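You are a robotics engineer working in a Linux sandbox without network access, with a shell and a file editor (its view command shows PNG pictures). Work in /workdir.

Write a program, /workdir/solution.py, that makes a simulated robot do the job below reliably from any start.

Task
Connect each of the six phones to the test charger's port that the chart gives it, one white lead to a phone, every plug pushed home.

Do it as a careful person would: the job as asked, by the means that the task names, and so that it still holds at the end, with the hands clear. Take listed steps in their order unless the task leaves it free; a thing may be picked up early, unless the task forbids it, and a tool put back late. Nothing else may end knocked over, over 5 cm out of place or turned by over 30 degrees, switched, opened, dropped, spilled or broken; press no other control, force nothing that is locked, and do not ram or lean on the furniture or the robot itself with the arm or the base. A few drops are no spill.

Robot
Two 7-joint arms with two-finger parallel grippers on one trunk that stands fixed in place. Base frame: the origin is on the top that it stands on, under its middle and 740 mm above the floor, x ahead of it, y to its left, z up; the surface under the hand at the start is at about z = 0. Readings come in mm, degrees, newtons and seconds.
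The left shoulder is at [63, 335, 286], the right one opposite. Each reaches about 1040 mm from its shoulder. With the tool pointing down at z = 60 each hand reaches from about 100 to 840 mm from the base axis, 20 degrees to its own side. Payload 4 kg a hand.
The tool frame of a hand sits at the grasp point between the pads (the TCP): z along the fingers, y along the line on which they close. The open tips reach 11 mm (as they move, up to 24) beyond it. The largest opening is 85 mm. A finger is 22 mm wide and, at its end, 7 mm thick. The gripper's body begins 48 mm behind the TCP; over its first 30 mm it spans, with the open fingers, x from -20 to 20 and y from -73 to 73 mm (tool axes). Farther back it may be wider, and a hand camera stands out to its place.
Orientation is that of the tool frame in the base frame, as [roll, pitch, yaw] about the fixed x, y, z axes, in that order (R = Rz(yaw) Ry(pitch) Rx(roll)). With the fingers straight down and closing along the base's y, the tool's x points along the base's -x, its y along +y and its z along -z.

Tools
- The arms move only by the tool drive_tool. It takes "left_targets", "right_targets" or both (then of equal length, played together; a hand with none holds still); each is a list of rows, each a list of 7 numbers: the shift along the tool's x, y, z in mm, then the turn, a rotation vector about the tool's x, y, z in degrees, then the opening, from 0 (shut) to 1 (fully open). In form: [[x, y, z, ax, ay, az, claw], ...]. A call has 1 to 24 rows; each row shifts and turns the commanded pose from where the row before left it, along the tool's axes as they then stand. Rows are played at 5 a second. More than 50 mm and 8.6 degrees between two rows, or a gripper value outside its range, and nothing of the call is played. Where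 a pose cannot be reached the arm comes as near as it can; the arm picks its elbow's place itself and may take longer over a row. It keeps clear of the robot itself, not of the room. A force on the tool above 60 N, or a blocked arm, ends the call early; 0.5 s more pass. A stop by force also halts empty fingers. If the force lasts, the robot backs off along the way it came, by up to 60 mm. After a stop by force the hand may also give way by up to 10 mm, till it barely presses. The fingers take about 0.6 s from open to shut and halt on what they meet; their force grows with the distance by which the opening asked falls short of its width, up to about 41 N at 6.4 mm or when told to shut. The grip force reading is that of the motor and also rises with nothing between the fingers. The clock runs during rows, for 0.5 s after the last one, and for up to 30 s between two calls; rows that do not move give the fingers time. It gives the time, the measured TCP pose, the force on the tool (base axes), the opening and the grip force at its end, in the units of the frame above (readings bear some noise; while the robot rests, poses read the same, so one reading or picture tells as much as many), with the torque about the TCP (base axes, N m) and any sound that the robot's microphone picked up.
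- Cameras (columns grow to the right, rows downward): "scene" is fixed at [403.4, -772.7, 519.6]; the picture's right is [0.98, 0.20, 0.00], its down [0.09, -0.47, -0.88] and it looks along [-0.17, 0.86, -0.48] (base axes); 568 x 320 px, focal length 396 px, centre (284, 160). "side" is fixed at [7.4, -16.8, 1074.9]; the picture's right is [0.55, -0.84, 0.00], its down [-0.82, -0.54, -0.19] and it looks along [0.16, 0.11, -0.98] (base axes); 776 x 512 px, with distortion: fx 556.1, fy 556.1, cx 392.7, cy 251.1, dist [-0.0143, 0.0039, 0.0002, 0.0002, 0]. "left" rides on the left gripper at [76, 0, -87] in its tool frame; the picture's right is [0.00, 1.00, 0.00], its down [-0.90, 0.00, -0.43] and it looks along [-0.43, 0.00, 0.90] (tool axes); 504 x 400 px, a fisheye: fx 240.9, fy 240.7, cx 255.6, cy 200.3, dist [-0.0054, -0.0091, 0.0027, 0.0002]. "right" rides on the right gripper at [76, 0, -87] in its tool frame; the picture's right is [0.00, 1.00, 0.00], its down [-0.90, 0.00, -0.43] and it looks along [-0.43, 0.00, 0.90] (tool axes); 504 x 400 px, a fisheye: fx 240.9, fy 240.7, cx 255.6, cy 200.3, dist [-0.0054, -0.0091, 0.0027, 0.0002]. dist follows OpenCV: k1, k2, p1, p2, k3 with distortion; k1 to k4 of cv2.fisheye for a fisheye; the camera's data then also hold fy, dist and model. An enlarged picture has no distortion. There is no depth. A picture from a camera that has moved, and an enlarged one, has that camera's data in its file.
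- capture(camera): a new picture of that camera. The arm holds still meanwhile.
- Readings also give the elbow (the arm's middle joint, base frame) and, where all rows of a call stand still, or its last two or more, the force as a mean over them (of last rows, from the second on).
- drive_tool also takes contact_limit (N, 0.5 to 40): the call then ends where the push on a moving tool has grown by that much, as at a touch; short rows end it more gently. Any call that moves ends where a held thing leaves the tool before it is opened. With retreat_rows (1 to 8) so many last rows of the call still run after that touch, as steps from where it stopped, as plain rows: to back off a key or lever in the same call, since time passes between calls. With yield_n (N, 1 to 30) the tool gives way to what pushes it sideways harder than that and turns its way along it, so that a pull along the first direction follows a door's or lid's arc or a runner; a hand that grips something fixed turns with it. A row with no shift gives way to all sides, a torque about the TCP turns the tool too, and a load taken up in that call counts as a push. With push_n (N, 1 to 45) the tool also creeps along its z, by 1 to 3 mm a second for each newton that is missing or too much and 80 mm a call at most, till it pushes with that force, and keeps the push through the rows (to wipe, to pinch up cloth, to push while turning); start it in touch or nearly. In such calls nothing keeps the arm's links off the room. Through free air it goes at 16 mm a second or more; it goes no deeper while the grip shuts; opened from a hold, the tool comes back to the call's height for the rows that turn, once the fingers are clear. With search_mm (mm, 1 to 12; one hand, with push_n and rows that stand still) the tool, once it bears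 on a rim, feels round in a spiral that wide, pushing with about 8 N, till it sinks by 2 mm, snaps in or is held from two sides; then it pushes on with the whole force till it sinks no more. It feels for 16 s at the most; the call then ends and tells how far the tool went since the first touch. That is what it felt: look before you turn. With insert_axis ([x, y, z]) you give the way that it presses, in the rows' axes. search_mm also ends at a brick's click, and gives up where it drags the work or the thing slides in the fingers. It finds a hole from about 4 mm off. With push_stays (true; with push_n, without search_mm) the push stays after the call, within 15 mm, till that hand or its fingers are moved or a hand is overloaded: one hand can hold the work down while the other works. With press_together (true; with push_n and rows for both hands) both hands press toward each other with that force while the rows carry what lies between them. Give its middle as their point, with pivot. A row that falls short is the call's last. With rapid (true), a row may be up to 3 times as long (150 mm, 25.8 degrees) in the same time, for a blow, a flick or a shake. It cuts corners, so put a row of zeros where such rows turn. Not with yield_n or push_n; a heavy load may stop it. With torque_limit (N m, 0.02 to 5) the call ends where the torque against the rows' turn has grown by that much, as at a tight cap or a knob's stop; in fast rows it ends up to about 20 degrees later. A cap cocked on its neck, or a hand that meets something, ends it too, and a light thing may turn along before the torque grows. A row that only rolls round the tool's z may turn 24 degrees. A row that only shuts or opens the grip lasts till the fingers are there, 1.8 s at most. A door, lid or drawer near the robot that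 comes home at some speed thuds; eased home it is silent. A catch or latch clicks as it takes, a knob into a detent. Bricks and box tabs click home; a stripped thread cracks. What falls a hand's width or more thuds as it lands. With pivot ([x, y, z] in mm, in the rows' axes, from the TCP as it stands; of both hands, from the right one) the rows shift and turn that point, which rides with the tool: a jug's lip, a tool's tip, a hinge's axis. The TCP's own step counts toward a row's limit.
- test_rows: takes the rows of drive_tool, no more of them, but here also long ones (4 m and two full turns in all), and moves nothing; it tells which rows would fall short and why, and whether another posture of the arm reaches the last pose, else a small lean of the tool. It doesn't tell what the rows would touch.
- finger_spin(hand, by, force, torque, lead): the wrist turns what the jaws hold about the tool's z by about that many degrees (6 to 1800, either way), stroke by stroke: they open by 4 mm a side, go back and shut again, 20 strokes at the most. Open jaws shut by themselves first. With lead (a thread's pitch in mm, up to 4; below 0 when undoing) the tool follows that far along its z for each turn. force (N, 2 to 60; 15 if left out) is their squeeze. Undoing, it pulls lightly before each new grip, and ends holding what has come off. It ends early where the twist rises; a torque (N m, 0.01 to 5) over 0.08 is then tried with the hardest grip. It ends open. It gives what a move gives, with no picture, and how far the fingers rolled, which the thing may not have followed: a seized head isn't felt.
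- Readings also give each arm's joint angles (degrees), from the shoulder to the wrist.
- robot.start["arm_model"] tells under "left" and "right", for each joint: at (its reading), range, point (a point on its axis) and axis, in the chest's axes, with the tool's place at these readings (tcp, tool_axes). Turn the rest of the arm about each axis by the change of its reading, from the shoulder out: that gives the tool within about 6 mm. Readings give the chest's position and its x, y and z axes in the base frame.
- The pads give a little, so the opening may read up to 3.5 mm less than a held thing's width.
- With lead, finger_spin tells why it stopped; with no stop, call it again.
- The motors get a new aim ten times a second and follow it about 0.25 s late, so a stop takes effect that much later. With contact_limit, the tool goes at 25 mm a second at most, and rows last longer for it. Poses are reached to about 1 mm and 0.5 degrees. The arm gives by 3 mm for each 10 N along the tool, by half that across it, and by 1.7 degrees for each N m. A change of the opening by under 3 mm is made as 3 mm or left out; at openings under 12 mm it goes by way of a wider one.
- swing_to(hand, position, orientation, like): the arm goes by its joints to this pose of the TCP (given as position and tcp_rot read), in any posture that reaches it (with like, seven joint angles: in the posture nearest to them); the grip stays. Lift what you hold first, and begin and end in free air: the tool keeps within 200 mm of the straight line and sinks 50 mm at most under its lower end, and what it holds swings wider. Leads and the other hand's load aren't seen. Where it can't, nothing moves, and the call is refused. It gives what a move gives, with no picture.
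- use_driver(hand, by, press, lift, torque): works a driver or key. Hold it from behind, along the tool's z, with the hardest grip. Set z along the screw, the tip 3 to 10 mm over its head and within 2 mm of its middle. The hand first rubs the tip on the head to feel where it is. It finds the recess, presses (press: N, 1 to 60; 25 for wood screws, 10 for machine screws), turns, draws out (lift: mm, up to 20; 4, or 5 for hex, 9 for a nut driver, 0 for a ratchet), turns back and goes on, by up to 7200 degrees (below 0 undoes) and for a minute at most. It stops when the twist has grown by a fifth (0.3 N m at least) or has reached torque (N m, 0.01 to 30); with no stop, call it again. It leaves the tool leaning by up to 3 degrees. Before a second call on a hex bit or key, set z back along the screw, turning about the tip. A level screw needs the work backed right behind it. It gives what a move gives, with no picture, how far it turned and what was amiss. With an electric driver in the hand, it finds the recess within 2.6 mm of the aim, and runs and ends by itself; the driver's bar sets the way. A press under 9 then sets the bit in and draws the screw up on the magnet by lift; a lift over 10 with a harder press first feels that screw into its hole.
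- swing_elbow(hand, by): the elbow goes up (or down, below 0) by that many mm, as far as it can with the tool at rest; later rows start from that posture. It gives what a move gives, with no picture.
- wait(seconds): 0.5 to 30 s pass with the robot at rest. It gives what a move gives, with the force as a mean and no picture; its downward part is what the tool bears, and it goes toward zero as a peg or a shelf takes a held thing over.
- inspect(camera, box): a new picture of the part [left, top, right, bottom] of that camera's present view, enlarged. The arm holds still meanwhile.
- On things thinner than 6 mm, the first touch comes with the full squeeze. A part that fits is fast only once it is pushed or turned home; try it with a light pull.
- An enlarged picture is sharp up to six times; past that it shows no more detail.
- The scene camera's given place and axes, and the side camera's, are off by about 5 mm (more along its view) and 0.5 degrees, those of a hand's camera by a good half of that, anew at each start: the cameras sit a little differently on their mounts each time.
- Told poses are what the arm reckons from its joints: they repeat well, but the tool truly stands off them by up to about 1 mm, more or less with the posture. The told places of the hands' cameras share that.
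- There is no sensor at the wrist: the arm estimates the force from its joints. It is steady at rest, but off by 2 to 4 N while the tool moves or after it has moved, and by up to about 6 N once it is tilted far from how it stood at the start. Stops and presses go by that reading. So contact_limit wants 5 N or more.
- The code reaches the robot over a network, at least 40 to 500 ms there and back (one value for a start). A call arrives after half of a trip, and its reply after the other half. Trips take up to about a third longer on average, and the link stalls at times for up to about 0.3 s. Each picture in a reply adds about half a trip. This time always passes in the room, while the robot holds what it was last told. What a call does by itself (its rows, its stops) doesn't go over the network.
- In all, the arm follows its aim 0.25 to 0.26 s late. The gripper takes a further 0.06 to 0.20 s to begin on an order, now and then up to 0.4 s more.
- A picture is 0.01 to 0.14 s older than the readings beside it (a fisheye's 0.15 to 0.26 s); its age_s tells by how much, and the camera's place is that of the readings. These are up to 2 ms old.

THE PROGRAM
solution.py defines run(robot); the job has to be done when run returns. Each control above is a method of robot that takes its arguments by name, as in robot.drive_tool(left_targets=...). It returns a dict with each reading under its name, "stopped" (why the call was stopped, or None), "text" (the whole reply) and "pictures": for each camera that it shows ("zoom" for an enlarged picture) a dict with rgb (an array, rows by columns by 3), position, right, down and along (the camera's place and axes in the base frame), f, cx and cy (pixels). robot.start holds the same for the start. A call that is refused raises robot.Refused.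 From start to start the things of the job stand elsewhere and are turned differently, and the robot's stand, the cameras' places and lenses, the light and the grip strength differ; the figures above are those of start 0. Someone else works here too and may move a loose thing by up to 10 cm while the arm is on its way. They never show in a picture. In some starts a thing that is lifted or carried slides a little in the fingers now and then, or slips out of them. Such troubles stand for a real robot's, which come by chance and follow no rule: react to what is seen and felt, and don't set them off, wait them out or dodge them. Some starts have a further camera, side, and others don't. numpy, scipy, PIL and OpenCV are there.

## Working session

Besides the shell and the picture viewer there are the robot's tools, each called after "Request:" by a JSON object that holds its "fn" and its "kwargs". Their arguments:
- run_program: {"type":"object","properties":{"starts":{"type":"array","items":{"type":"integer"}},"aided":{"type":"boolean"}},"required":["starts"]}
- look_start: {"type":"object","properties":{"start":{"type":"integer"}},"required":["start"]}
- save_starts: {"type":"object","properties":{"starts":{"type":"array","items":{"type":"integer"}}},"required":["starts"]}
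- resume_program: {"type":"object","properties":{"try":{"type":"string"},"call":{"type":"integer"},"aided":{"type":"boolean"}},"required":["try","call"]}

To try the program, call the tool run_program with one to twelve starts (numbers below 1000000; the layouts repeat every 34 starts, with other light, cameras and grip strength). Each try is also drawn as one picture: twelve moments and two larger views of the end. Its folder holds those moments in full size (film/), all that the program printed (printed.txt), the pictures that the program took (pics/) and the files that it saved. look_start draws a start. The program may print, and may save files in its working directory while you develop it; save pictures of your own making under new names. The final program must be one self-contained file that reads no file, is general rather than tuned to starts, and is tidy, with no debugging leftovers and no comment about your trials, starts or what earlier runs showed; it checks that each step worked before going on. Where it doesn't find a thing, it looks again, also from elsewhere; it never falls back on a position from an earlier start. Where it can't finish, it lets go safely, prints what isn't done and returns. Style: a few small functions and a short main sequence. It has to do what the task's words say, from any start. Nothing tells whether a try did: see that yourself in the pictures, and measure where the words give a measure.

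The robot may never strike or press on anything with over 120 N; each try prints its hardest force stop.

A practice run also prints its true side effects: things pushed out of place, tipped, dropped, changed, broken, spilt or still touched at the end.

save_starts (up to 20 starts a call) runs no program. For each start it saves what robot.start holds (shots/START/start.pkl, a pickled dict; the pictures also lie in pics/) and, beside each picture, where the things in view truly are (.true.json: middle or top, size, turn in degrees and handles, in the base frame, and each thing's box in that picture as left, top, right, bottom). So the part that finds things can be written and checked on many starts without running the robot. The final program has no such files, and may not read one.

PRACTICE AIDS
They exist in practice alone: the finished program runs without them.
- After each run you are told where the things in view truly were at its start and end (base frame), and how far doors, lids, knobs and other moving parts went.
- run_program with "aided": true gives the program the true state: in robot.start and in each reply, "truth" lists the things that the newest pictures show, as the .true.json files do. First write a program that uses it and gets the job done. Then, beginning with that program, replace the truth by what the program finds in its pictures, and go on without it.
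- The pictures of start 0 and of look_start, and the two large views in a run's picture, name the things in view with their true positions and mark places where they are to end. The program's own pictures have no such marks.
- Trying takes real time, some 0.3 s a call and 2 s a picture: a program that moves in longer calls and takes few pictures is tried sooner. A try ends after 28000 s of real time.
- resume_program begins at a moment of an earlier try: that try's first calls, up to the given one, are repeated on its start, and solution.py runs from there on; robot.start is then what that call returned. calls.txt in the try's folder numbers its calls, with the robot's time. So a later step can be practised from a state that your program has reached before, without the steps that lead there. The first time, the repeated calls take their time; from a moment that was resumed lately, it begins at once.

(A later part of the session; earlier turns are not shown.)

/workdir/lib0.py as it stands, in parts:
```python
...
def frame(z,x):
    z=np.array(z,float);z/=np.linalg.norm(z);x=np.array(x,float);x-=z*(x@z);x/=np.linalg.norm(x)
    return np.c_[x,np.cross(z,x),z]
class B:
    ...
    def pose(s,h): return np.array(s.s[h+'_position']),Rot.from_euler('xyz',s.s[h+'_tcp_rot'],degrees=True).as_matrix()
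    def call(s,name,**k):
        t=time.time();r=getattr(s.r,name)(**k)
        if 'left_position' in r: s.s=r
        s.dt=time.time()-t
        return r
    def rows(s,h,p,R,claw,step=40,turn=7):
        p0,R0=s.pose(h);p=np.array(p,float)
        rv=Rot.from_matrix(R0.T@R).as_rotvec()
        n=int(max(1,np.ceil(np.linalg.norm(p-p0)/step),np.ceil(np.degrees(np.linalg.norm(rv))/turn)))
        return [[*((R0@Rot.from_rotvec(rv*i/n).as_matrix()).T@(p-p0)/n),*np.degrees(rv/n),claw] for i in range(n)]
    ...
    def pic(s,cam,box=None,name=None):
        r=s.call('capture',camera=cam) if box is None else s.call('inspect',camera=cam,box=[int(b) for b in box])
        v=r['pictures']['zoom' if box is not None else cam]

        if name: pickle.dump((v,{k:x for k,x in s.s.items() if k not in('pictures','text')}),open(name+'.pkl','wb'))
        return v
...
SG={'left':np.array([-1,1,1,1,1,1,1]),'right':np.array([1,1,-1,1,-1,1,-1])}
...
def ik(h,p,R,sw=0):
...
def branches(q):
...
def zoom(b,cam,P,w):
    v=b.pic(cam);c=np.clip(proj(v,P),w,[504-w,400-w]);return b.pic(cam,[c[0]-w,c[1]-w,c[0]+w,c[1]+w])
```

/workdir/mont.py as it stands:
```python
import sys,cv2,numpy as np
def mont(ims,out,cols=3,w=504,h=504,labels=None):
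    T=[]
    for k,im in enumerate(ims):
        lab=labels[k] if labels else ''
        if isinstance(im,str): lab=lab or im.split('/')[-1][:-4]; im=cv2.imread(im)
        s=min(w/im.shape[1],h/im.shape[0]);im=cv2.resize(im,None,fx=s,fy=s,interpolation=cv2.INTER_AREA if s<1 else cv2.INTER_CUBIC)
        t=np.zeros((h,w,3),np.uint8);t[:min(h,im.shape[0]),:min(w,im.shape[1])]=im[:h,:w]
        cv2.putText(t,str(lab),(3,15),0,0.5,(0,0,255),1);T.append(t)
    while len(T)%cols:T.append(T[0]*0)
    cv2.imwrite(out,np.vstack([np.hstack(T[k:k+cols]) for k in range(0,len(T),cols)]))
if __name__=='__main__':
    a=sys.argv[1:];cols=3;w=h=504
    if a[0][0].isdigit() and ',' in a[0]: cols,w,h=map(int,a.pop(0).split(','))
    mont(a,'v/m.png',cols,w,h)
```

View /workdir/v/m.png

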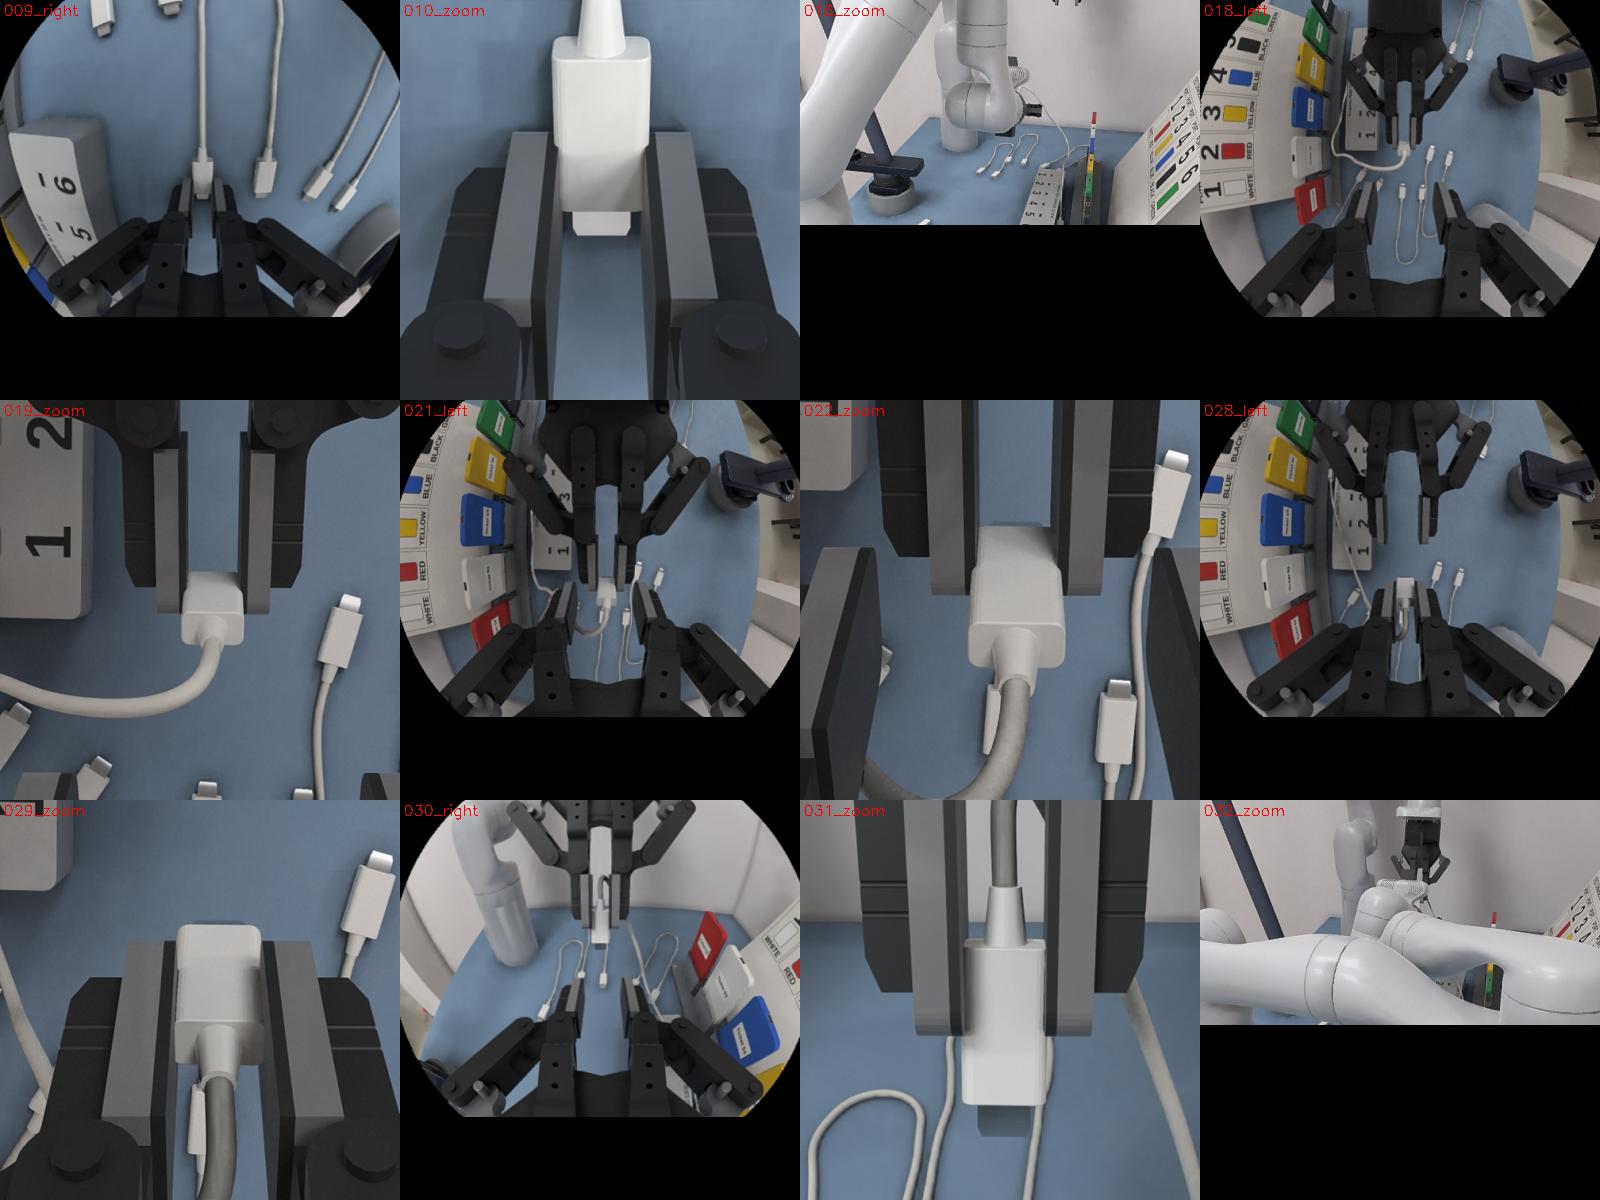

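```bash
cd /workdir
cat > k1.py <<'E'
from lib0 import *
np.set_printoptions(precision=0)
def sh(h,p,R,sw=0):
    r=ik(h,p,R,sw)
    if r is None: return 'none'
    q=r[0]
    if abs(q[2])>100:q=branches(q)[2]
    return str(q)
for be in (55,70):
  be=np.radians(be);A=np.array([0,-np.cos(be),-np.sin(be)]);T=np.array([0,-np.sin(be),np.cos(be)])
  for P in ([230,100,400],[260,100,420],[260,200,400],[300,-200,300],[300,-100,300],[300,0,300],[300,100,300],[300,300,300],[300,450,300]):
    P=np.array(P,float);print(np.degrees(be).round(),P,'R',sh('right',P+14*A+20*T,frame(-T,-A)),sh('right',P+14*A+20*T,frame(-T,-A),25),'L',sh('left',P-23*A,frame(A,T)))
E
python3 k1.py | sed 's/array//g'
```

```text
55.0 [230. 100. 400.] R [ 43.  -8.   0. 121. -63.  42.  87.] [-32. -18. -56. 121. -76.  65.  98.] L [ 15. -19.   0. 111. -34.  80.  79.]
55.0 [260. 100. 420.] R [ 38.  -6.   0. 116. -60.  48.  86.] [-43. -18. -62. 116. -74.  70.  96.] L [ 12. -15.   0. 105. -34.  83.  80.]
55.0 [260. 200. 400.] R [ 52.   5.  -0. 109. -63.  35.  82.] [117.  19.  83. 109. -80.  56.  92.] L [-16. -15.   0. 108. -34.  96. 105.]
55.0 [ 300. -200.  300.] R [-31.   8.  -0. 128. -45.  83. 143.] [ 29.  21.  76. 128. -49. 101. 160.] L [ 55.  18.   0.  94. -29.  42.  52.]
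55.0 [ 300. -100.  300.] R [-10.   4.   0. 133. -58.  71. 135.] [ 61.  19.  87. 133. -62.  93. 147.] L [ 46.   8.   0. 107. -35.  45.  65.]
55.0 [300.   0. 300.] R [ 13.   4.   0. 132. -72.  57. 127.] [ 83.  20.  86. 132. -77.  81. 134.] L [ 31.  -1.   0. 116. -39.  52.  80.]
55.0 [300. 100. 300.] R [ 33.   9.   0. 126. -83.  44. 122.] [ 91.  22.  73. 126. -89.  68. 124.] L [ 10.  -6.   0. 121. -39.  64.  97.]
55.0 [300. 300. 300.] R [ 56.  25.  -0. 102. -84.  27. 104.] [ 88.  32.  47. 102. -96.  49. 104.] L [-33.   0.   0. 115. -29.  86. 131.]
55.0 [300. 450. 300.] R [ 65.  41.  -0.  73. -58.  25.  70.] [ 83.  44.  35.  73. -85.  41.  80.] L [-52.  14.   0.  99. -21.  95. 145.]
70.0 [230. 100. 400.] R [ 35.  -4.   0. 135. -97.  51. 127.] [-51. -18. -69. 135. -97.  75. 124.] L [ 36. -14.   0. 101. -16.  82.  55.]
70.0 [260. 100. 420.] R [ 31.  -3.   0. 129. -91.  54. 121.] [-59. -18. -73. 129. -94.  78. 120.] L [ 31. -11.   0.  95. -17.  86.  59.]
70.0 [260. 200. 400.] R [  48.    8.   -0.  122. -107.   41.  129.] [ 108.   21.   76.  122. -107.   64.  120.] L [  6. -16.   0. 102. -20.  91.  83.]
70.0 [ 300. -200.  300.] R [-37.  21.  -0. 131. -49.  88. 158.] [  2.  30.  52. 131. -50. 107. 174.] L [ 60.  25.   0.  76. -11.  63.  33.]
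70.0 [ 300. -100.  300.] R [-18.  17.   0. 139. -65.  79. 157.] [ 26.  27.  58. 139. -65. 102. 167.] L [ 53.  13.   0.  92. -14.  59.  42.]
70.0 [300.   0. 300.] R [  5.  16.  -0. 141. -86.  70. 156.] [ 50.  26.  59. 141. -86.  95. 158.] L [ 43.   4.   0. 104. -17.  60.  54.]
70.0 [300. 100. 300.] R [  27.   19.    0.  136. -106.   61.  154.] [  69.   28.   56.  136. -105.   85.  148.] L [ 27.  -4.   0. 112. -20.  65.  70.]
70.0 [300. 300. 300.] R [  53.   30.    0.  113. -125.   43.  148.] [  83.   37.   43.  113. -124.   63.  132.] L [-18.  -7.   0. 114. -19.  80. 113.]
70.0 [300. 450. 300.] R [  63.   42.    0.   87. -121.   30.  135.] [  83.   47.   35.   87. -124.   46.  118.] L [-44.   4.  -0. 103. -14.  87. 136.]
```

```bash
cd /workdir; cat >> lib0.py <<'E'
def rot(yaw,pitch=0):
    return Rot.from_euler('ZY',[yaw,-pitch],degrees=True).as_matrix()@np.diag([1.,-1,-1])
def yp(b,h):
    p,R=b.pose(h);q=np.array(b.s[h+'_joint angles'])*SG[h]
    yaw=np.degrees(np.arctan2(R[0,1],-R[1,1]));hint=q[0]+q[2]-q[4]-q[6]
    yaw+=360*np.round((hint-yaw)/360)
    return np.array([*p,yaw,np.degrees(np.arctan2(R[2,0],-R[2,2]))])
def go(b,left=None,right=None,cl=None,cr=None,step=40,turn=8,quiet=False,**k):
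    paths={}
    if cl is not None:b.claw['left']=cl
    if cr is not None:b.claw['right']=cr
    for h,way in(('left',left),('right',right)):
        if way is None: continue
        way=np.atleast_2d(np.array(way,float));cur=yp(b,h);pts=[]
        for w in way:
            n=int(max(1,np.ceil(np.linalg.norm(w[:3]-cur[:3])/step),np.ceil(np.linalg.norm(w[3:]-cur[3:])/turn)))
            pts+=[cur+(w-cur)*(i+1)/n for i in range(n)];cur=w
        paths[h]=pts
    n=max(map(len,paths.values()));rows={}
    for h,pts in paths.items():
        p,R=b.pose(h);rows[h]=[]
        for w in pts+pts[-1:]*(n-len(pts)):
            R1=rot(*w[3:]);rows[h].append([float(x) for x in(*(R.T@(w[:3]-p)),*Rot.from_matrix(R.T@R1).as_rotvec(degrees=True),b.claw[h])]);p,R=w[:3],R1
    for i in range(0,n,24):
        r=b.call('drive_tool',**{h+'_targets':x[i:i+24] for h,x in rows.items()},**k)
        if r['stopped']:break
    for h,pts in paths.items():
        print(h[0],pts[-1].round(),'err',(yp(b,h)-pts[-1]).round(1),'F',r[h+'_contact_force'],'op',r[h+'_opening'],'q',np.round(r[h+'_joint angles']).astype(int),r['stopped'] or '','t',r['clock'],round(b.dt))
    return r
def give(P,be):
    s,c=np.sin(np.radians(be)),np.cos(np.radians(be));A=np.array([0,-c,-s]);T=np.array([0,-s,c]);P=np.array(P,float)
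    return (lambda a=0,t=0:[*(P+(14+a)*A+(20.3+t)*T),90,be]),(lambda a=0,t=0:[*(P+(a-23)*A+t*T),-90,90-be])
E
cat > solution.py <<'E'
import sys,os
sys.path.insert(0,'/workdir')
from lib0 import *
def run(robot):
    b=B(robot)
    print(yp(b,'left'),yp(b,'right'))
    a=np.array([-np.sin(np.radians(6)),np.cos(np.radians(6)),0])
    c=np.array([227,-77,0])+a*14
    go(b,left=[330,330,450,-90,10],right=[[250,-60,250,40,0],[*c[:2],120,-84,0]],cl=.42,cr=.35)
    go(b,right=[*c[:2],24.3,-84,0])
    go(b,right=[*c[:2],24.3,-84,0],cr=0)
    go(b,right=[[*c[:2],100,-84,0],[230,0,420,-84,0]])
    b.pic('scene');b.pic('side');
    R,L=give([250,100,400],60)
    go(b,right=[[230,40,420,90,0],R()])
    b.pic('scene');b.pic('side');
    go(b,left=L(-20,25))
    zoom(b,'left',[250,100,400],50)
    go(b,left=[L(-6,12),L()],step=15)
    go(b,left=L(),cl=0)
    go(b,right=R(),cr=.3)
    go(b,right=[R(20,20),[260,-150,350,90,20]])
    b.pic('left');b.pic('scene')
    go(b,left=[220,120,430,90,0])
    b.pic('right');b.pic('scene')
    go(b,left=[[200,20,300,90,0],[200,130,120,90,0]])
    b.pic('right');b.pic('scene');b.pic('side');
E
```

```text
(no output)
```

Request:
{"fn": "run_program", "kwargs": {"starts": [0]}}

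```text
start 0: the program ran to its end; ended at 38 s after 27 calls; force stops 0; side effects: cr lead4 b is still touched; picture: runs/009_start0/film.png
truly, at the start (base frame, mm): white charging lead middle [184.0, 283.0, 2.0]; charging lead plug middle [154.0, 182.0, 4.0], turned -16.0 degrees; charging lead plug middle [194.0, 170.0, 4.0], turned -16.0 degrees; white charging lead middle [239.0, 362.0, 2.0]; charging lead plug middle [210.0, 256.0, 4.0], turned -4.0 degrees; charging lead plug middle [252.0, 252.0, 4.0], turned -4.0 degrees; white charging lead middle [379.0, 320.0, 2.0]; charging lead plug middle [306.0, 240.0, 4.0], turned -34.0 degrees; charging lead plug middle [341.0, 216.0, 4.0], turned -34.0 degrees; white charging lead middle [82.0, -174.0, 2.0]; charging lead plug middle [97.0, -65.0, 4.0], turned -19.0 degrees; charging lead plug middle [136.0, -79.0, 4.0], turned -19.0 degrees; white charging lead middle [217.0, -187.0, 2.0]; charging lead plug middle [185.0, -81.0, 4.0], turned 6.0 degrees; charging lead plug middle [227.0, -77.0, 4.0], turned 6.0 degrees; white charging lead middle [315.0, -290.0, 2.0]
truly, at the end (base frame, mm): white charging lead middle [184.0, 283.0, 2.0]; charging lead plug middle [154.0, 182.0, 4.0], turned -16.0 degrees; charging lead plug middle [194.0, 170.0, 4.0], turned -16.0 degrees; white charging lead middle [239.0, 362.0, 2.0]; charging lead plug middle [210.0, 256.0, 4.0], turned -4.0 degrees; charging lead plug middle [252.0, 252.0, 4.0], turned -4.0 degrees; white charging lead middle [379.0, 320.0, 2.0]; charging lead plug middle [306.0, 240.0, 4.0], turned -34.0 degrees; charging lead plug middle [341.0, 216.0, 4.0], turned -34.0 degrees; white charging lead middle [82.0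, -174.0, 2.0]; charging lead plug middle [97.0, -65.0, 4.0], turned -19.0 degrees; charging lead plug middle [136.0, -79.0, 4.0], turned -19.0 degrees; white charging lead middle [266.0, 49.0, 74.0]; charging lead plug middle [186.0, 3.0, 8.0], turned 82.0 degrees; charging lead plug middle [199.0, 129.0, 96.0], turned -2.0 degrees; white charging lead middle [315.0, -290.0, 2.0]
[483.5 399.7 330.2 180.   -0.1] [456.7 -53.5 271.7 180.    0. ]
l [330. 330. 450. -90.  10.] err [ 0.1  0.   0.  -0.3  0. ] F [0.1, -0.8, 2.4] op 35.7 q [ 56 -12  53  87  -1 100  87]  t 7.9 2
r [226. -63. 120. -84.   0.] err [ 0.7 -0.1  0.6  0.1  0.2] F [-2.0, 1.6, 1.8] op 30.1 q [  73   18   19  127  -10   36 -131]  t 7.9 2
r [226. -63.  24. -84.   0.] err [-0.8  0.2 -0.6 -0.2 -0.1] F [-0.5, 1.2, 1.6] op 30.1 q [  66   33   10  132  -20   16 -122]  t 9.1 1
r [226. -63.  24. -84.   0.] err [ 0.7  0.6  0.5  0.1 -0.2] F [0.4, 1.6, 1.1] op 13.3 q [  65   33   10  132  -20   16 -122]  t 10.4 2
r [230.  -0. 420. -84.   0.] err [ 0.  -0.7  0.8  0.1 -0.2] F [0.4, 1.7, 0.1] op 13.3 q [  79    8   20   78   -3   95 -143]  t 13.1 7
r [250.  75. 398.  90.  60.] err [ 0.4  0.6 -0.3 -0.2 -0.4] F [-2.1, 2.5, 0.3] op 13.3 q [ 74  -8  34 125 -70  41  99]  t 20.8 6
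l [250. 100. 450. -90.  30.] err [-0.7 -0.2 -0.4 -0.  -0.1] F [-0.6, 0.3, 0.0] op 35.7 q [ 58 -18  23 101 -17  78  56]  t 23.2 5
l [250. 112. 420. -90.  30.] err [ 0.  -0.2 -0.1 -0.   0.1] F [-0.3, -0.5, 2.1] op 35.7 q [ 58 -19  25 107 -18  74  60]  t 24.5 2
l [250. 112. 420. -90.  30.] err [ 0.2  0.  -0.2  0.1  0.1] F [0.1, -0.5, 2.1] op 13.3 q [ 58 -19  25 107 -18  74  60]  t 25.8 2
r [250.  75. 398.  90.  60.] err [-0.3  0.5  0.6 -0.2  0.2] F [-1.4, 3.3, -1.3] op 25.9 q [ 74  -8  34 126 -72  40 101]  t 27.0 2
r [ 260. -150.  350.   90.   20.] err [ 1.8 -0.8  0.6 -0.1  0.1] F [-1.5, 1.8, 0.3] op 25.9 q [ 46 -15  20 114 -14  72  66]  t 29.1 4
l [220. 120. 430.  90.   0.] err [ 0.4  0.7  1.2 -0.2  0.2] F [-0.4, -0.6, 0.9] op 13.3 q [   8   -7  -36   89   -4   97 -135]  t 34.4 17
l [200. 130. 120.  90.   0.] err [-0.2 -0.4 -0.6 -0.1 -0.1] F [-0.4, 0.8, 2.2] op 13.3 q [  22   15  -39  137   18   32 -165]  t 37.4 8
```

```bash
cd /workdir; head -5 runs/009_start0/printed.txt; python3 mont.py 4,480,330 $(ls runs/009_start0/pics/*.png | grep -v 000_)
```

```text
[483.5 399.7 330.2 180.   -0.1] [456.7 -53.5 271.7 180.    0. ]
l [330. 330. 450. -90.  10.] err [ 0.1  0.   0.  -0.3  0. ] F [0.1, -0.8, 2.4] op 35.7 q [ 56 -12  53  87  -1 100  87]  t 7.9 2
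r [226. -63. 120. -84.   0.] err [ 0.7 -0.1  0.6  0.1  0.2] F [-2.0, 1.6, 1.8] op 30.1 q [  73   18   19  127  -10   36 -131]  t 7.9 2
r [226. -63.  24. -84.   0.] err [-0.8  0.2 -0.6 -0.2 -0.1] F [-0.5, 1.2, 1.6] op 30.1 q [  66   33   10  132  -20   16 -122]  t 9.1 1
r [226. -63.  24. -84.   0.] err [ 0.7  0.6  0.5  0.1 -0.2] F [0.4, 1.6, 1.1] op 13.3 q [  65   33   10  132  -20   16 -122]  t 10.4 2
```

View /workdir/v/m.png

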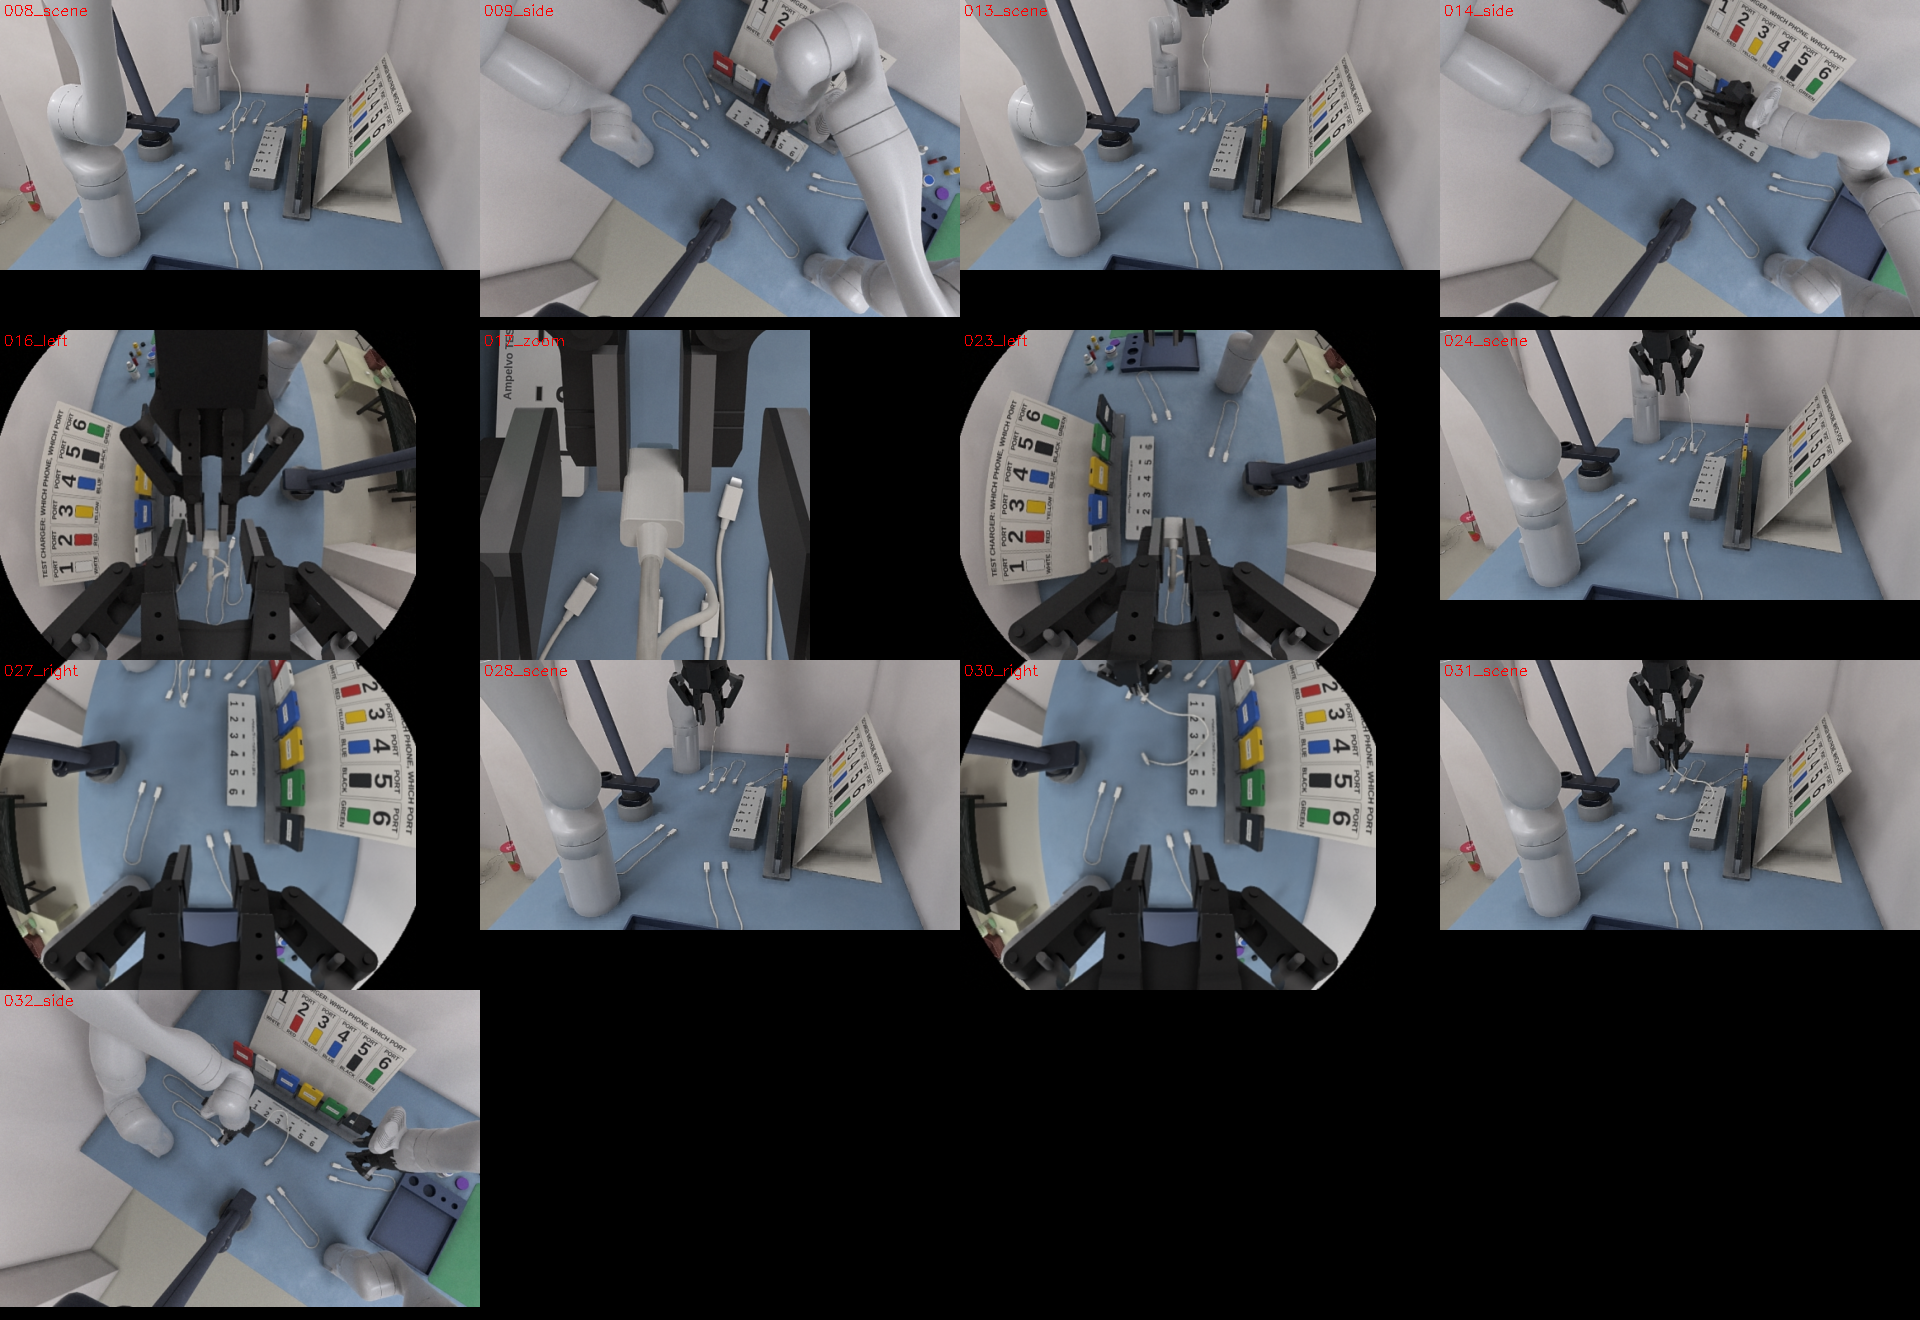

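```bash
cd /workdir
sed -n '17,21p' runs/009_start0/calls.txt; cat > solution.py <<'E'
import sys,os
sys.path.insert(0,'/workdir')
from lib0 import *
def run(robot):
    b=B(robot);b.claw['left']=0
    def show(r): print('   ',r['left_position'],r['left_contact_force'],r['left_opening'],r['stopped'],r['clock'],[l for l in r['text'].split('\n') if not l.startswith(('left','right','chest','clock'))])
    S=np.array([417.3,-75.3,145])
    go(b,left=[[300,0,420,0,0],[*S[:2],300,0,0],[*S[:2],145+42+8,0,0]],right=[300,-330,400,90,0])
    zoom(b,'left',S,30)
    b.pic('scene',[260,80,420,300])
    r=b.call('drive_tool',left_targets=[[0,0,5,0,0,0,0]]*3,contact_limit=6);show(r)
    zoom(b,'left',S,30)
    r=b.call('drive_tool',left_targets=[[0,0,0,0,0,0,0]]*5,push_n=25,search_mm=4);show(r)
    zoom(b,'left',S,30)
    r=b.call('drive_tool',left_targets=[[0,0,0,0,0,0,0]]*5,push_n=35);show(r)
    zoom(b,'left',S,30)
    for k in range(12):
        r=b.call('drive_tool',left_targets=[[0,0,-2,0,0,0,0]]);show(r)
    b.pic('scene',[260,80,420,300])
E
```

```text
17 27.0 s drive_tool
18 29.1 s drive_tool
19 29.1 s capture
20 29.2 s capture
21 34.4 s drive_tool
```

Request:
{"fn": "resume_program", "kwargs": {"try": "009_start0", "call": 18}}

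```text
start 0: the program ran to its end; ended at 58 s after 26 calls; force stops 0; side effects: cr lead4 b is still touched; picture: runs/010_start0/film.png
truly, at the start (base frame, mm): white charging lead middle [184.0, 283.0, 2.0]; charging lead plug middle [154.0, 182.0, 4.0], turned -16.0 degrees; charging lead plug middle [194.0, 170.0, 4.0], turned -16.0 degrees; white charging lead middle [239.0, 362.0, 2.0]; charging lead plug middle [210.0, 256.0, 4.0], turned -4.0 degrees; charging lead plug middle [252.0, 252.0, 4.0], turned -4.0 degrees; white charging lead middle [379.0, 320.0, 2.0]; charging lead plug middle [306.0, 240.0, 4.0], turned -34.0 degrees; charging lead plug middle [341.0, 216.0, 4.0], turned -34.0 degrees; white charging lead middle [82.0, -174.0, 2.0]; charging lead plug middle [97.0, -65.0, 4.0], turned -19.0 degrees; charging lead plug middle [136.0, -79.0, 4.0], turned -19.0 degrees; white charging lead middle [217.0, -187.0, 2.0]; charging lead plug middle [185.0, -81.0, 4.0], turned 6.0 degrees; charging lead plug middle [227.0, -77.0, 4.0], turned 6.0 degrees; white charging lead middle [315.0, -290.0, 2.0]
truly, at the end (base frame, mm): white charging lead middle [184.0, 283.0, 2.0]; charging lead plug middle [154.0, 182.0, 4.0], turned -16.0 degrees; charging lead plug middle [194.0, 170.0, 4.0], turned -16.0 degrees; white charging lead middle [239.0, 362.0, 2.0]; charging lead plug middle [210.0, 256.0, 4.0], turned -4.0 degrees; charging lead plug middle [252.0, 252.0, 4.0], turned -4.0 degrees; white charging lead middle [379.0, 320.0, 2.0]; charging lead plug middle [306.0, 240.0, 4.0], turned -34.0 degrees; charging lead plug middle [341.0, 216.0, 4.0], turned -34.0 degrees; white charging lead middle [82.0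, -174.0, 2.0]; charging lead plug middle [97.0, -65.0, 4.0], turned -19.0 degrees; charging lead plug middle [136.0, -79.0, 4.0], turned -19.0 degrees; white charging lead middle [365.0, -130.0, 94.0]; charging lead plug middle [264.0, -73.0, 7.0], turned 53.0 degrees; charging lead plug middle [419.0, -75.0, 163.0], turned -90.0 degrees; white charging lead middle [315.0, -290.0, 2.0]
l [417. -75. 195.   0.   0.] err [ 0.5  0.6 -0.1 -0.4  0.2] F [0.4, -0.6, 0.2] op 13.3 q [ 46  37  -5  76   3  68 -50]  t 33.8 16
r [ 300. -330.  400.   90.    0.] err [ 0.5  0.7  0.1  0.3 -0.2] F [-0.1, 2.2, 0.2] op 25.9 q [ 39 -13  29  99   6  92  80]  t 33.8 16
    [417.8, -75.3, 185.8] [-1.4, -0.9, 0.9] 13.3 stopped in row 3 (left hand): the force on the tool changed by as much as was asked; the commanded pose now lies on the row's line, as far along as the tool got 35.5 ["stopped in row 3 (left hand): the force on the tool changed by as much as was asked; the commanded pose now lies on the row's line, as far along as the tool got"]
    [421.1, -74.9, 181.7] [-1.4, 0.4, 0.9] 12.9 stopped in row 5 (left hand): it sank and bears again, or is held from two sides; the commanded pose is now the measured one 45.9 ['the left tool went since the first touch: [2.9, 0.5, -4.0]', 'heard: snap', 'stopped in row 5 (left hand): it sank and bears again, or is held from two sides; the commanded pose is now the measured one']
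    [421.8, -75.3, 179.3] [-6.1, 8.1, 31.9] 12.9 None 47.7 []
    [421.9, -75.1, 179.3] [-5.2, 6.8, 29.2] 12.9 None 48.7 []
    [421.9, -75.1, 179.3] [-5.1, 6.7, 27.5] 12.9 None 49.5 []
    [421.9, -75.1, 179.3] [-4.4, 5.8, 24.3] 12.9 None 50.3 []
    [422.0, -75.2, 179.3] [-3.6, 5.0, 21.1] 12.9 None 51.0 []
    [422.0, -75.2, 179.3] [-3.0, 4.2, 17.9] 12.9 None 51.8 []
    [422.0, -75.2, 179.3] [-2.3, 3.3, 14.7] 12.9 None 52.5 []
    [422.0, -75.2, 179.3] [-1.5, 2.5, 11.4] 12.9 None 53.3 []
    [422.0, -75.2, 179.3] [-0.9, 1.7, 8.2] 12.9 None 54.1 []
    [421.7, -75.2, 179.3] [-0.6, 1.0, 5.1] 12.9 None 54.8 []
    [420.7, -75.2, 179.2] [-0.7, 0.4, 2.0] 12.9 None 55.6 []
    [420.9, -75.1, 181.1] [-0.5, 0.1, 1.4] 12.9 None 56.5 []
    [421.5, -75.0, 183.6] [-1.1, -0.2, 0.6] 12.9 None 57.4 []
```

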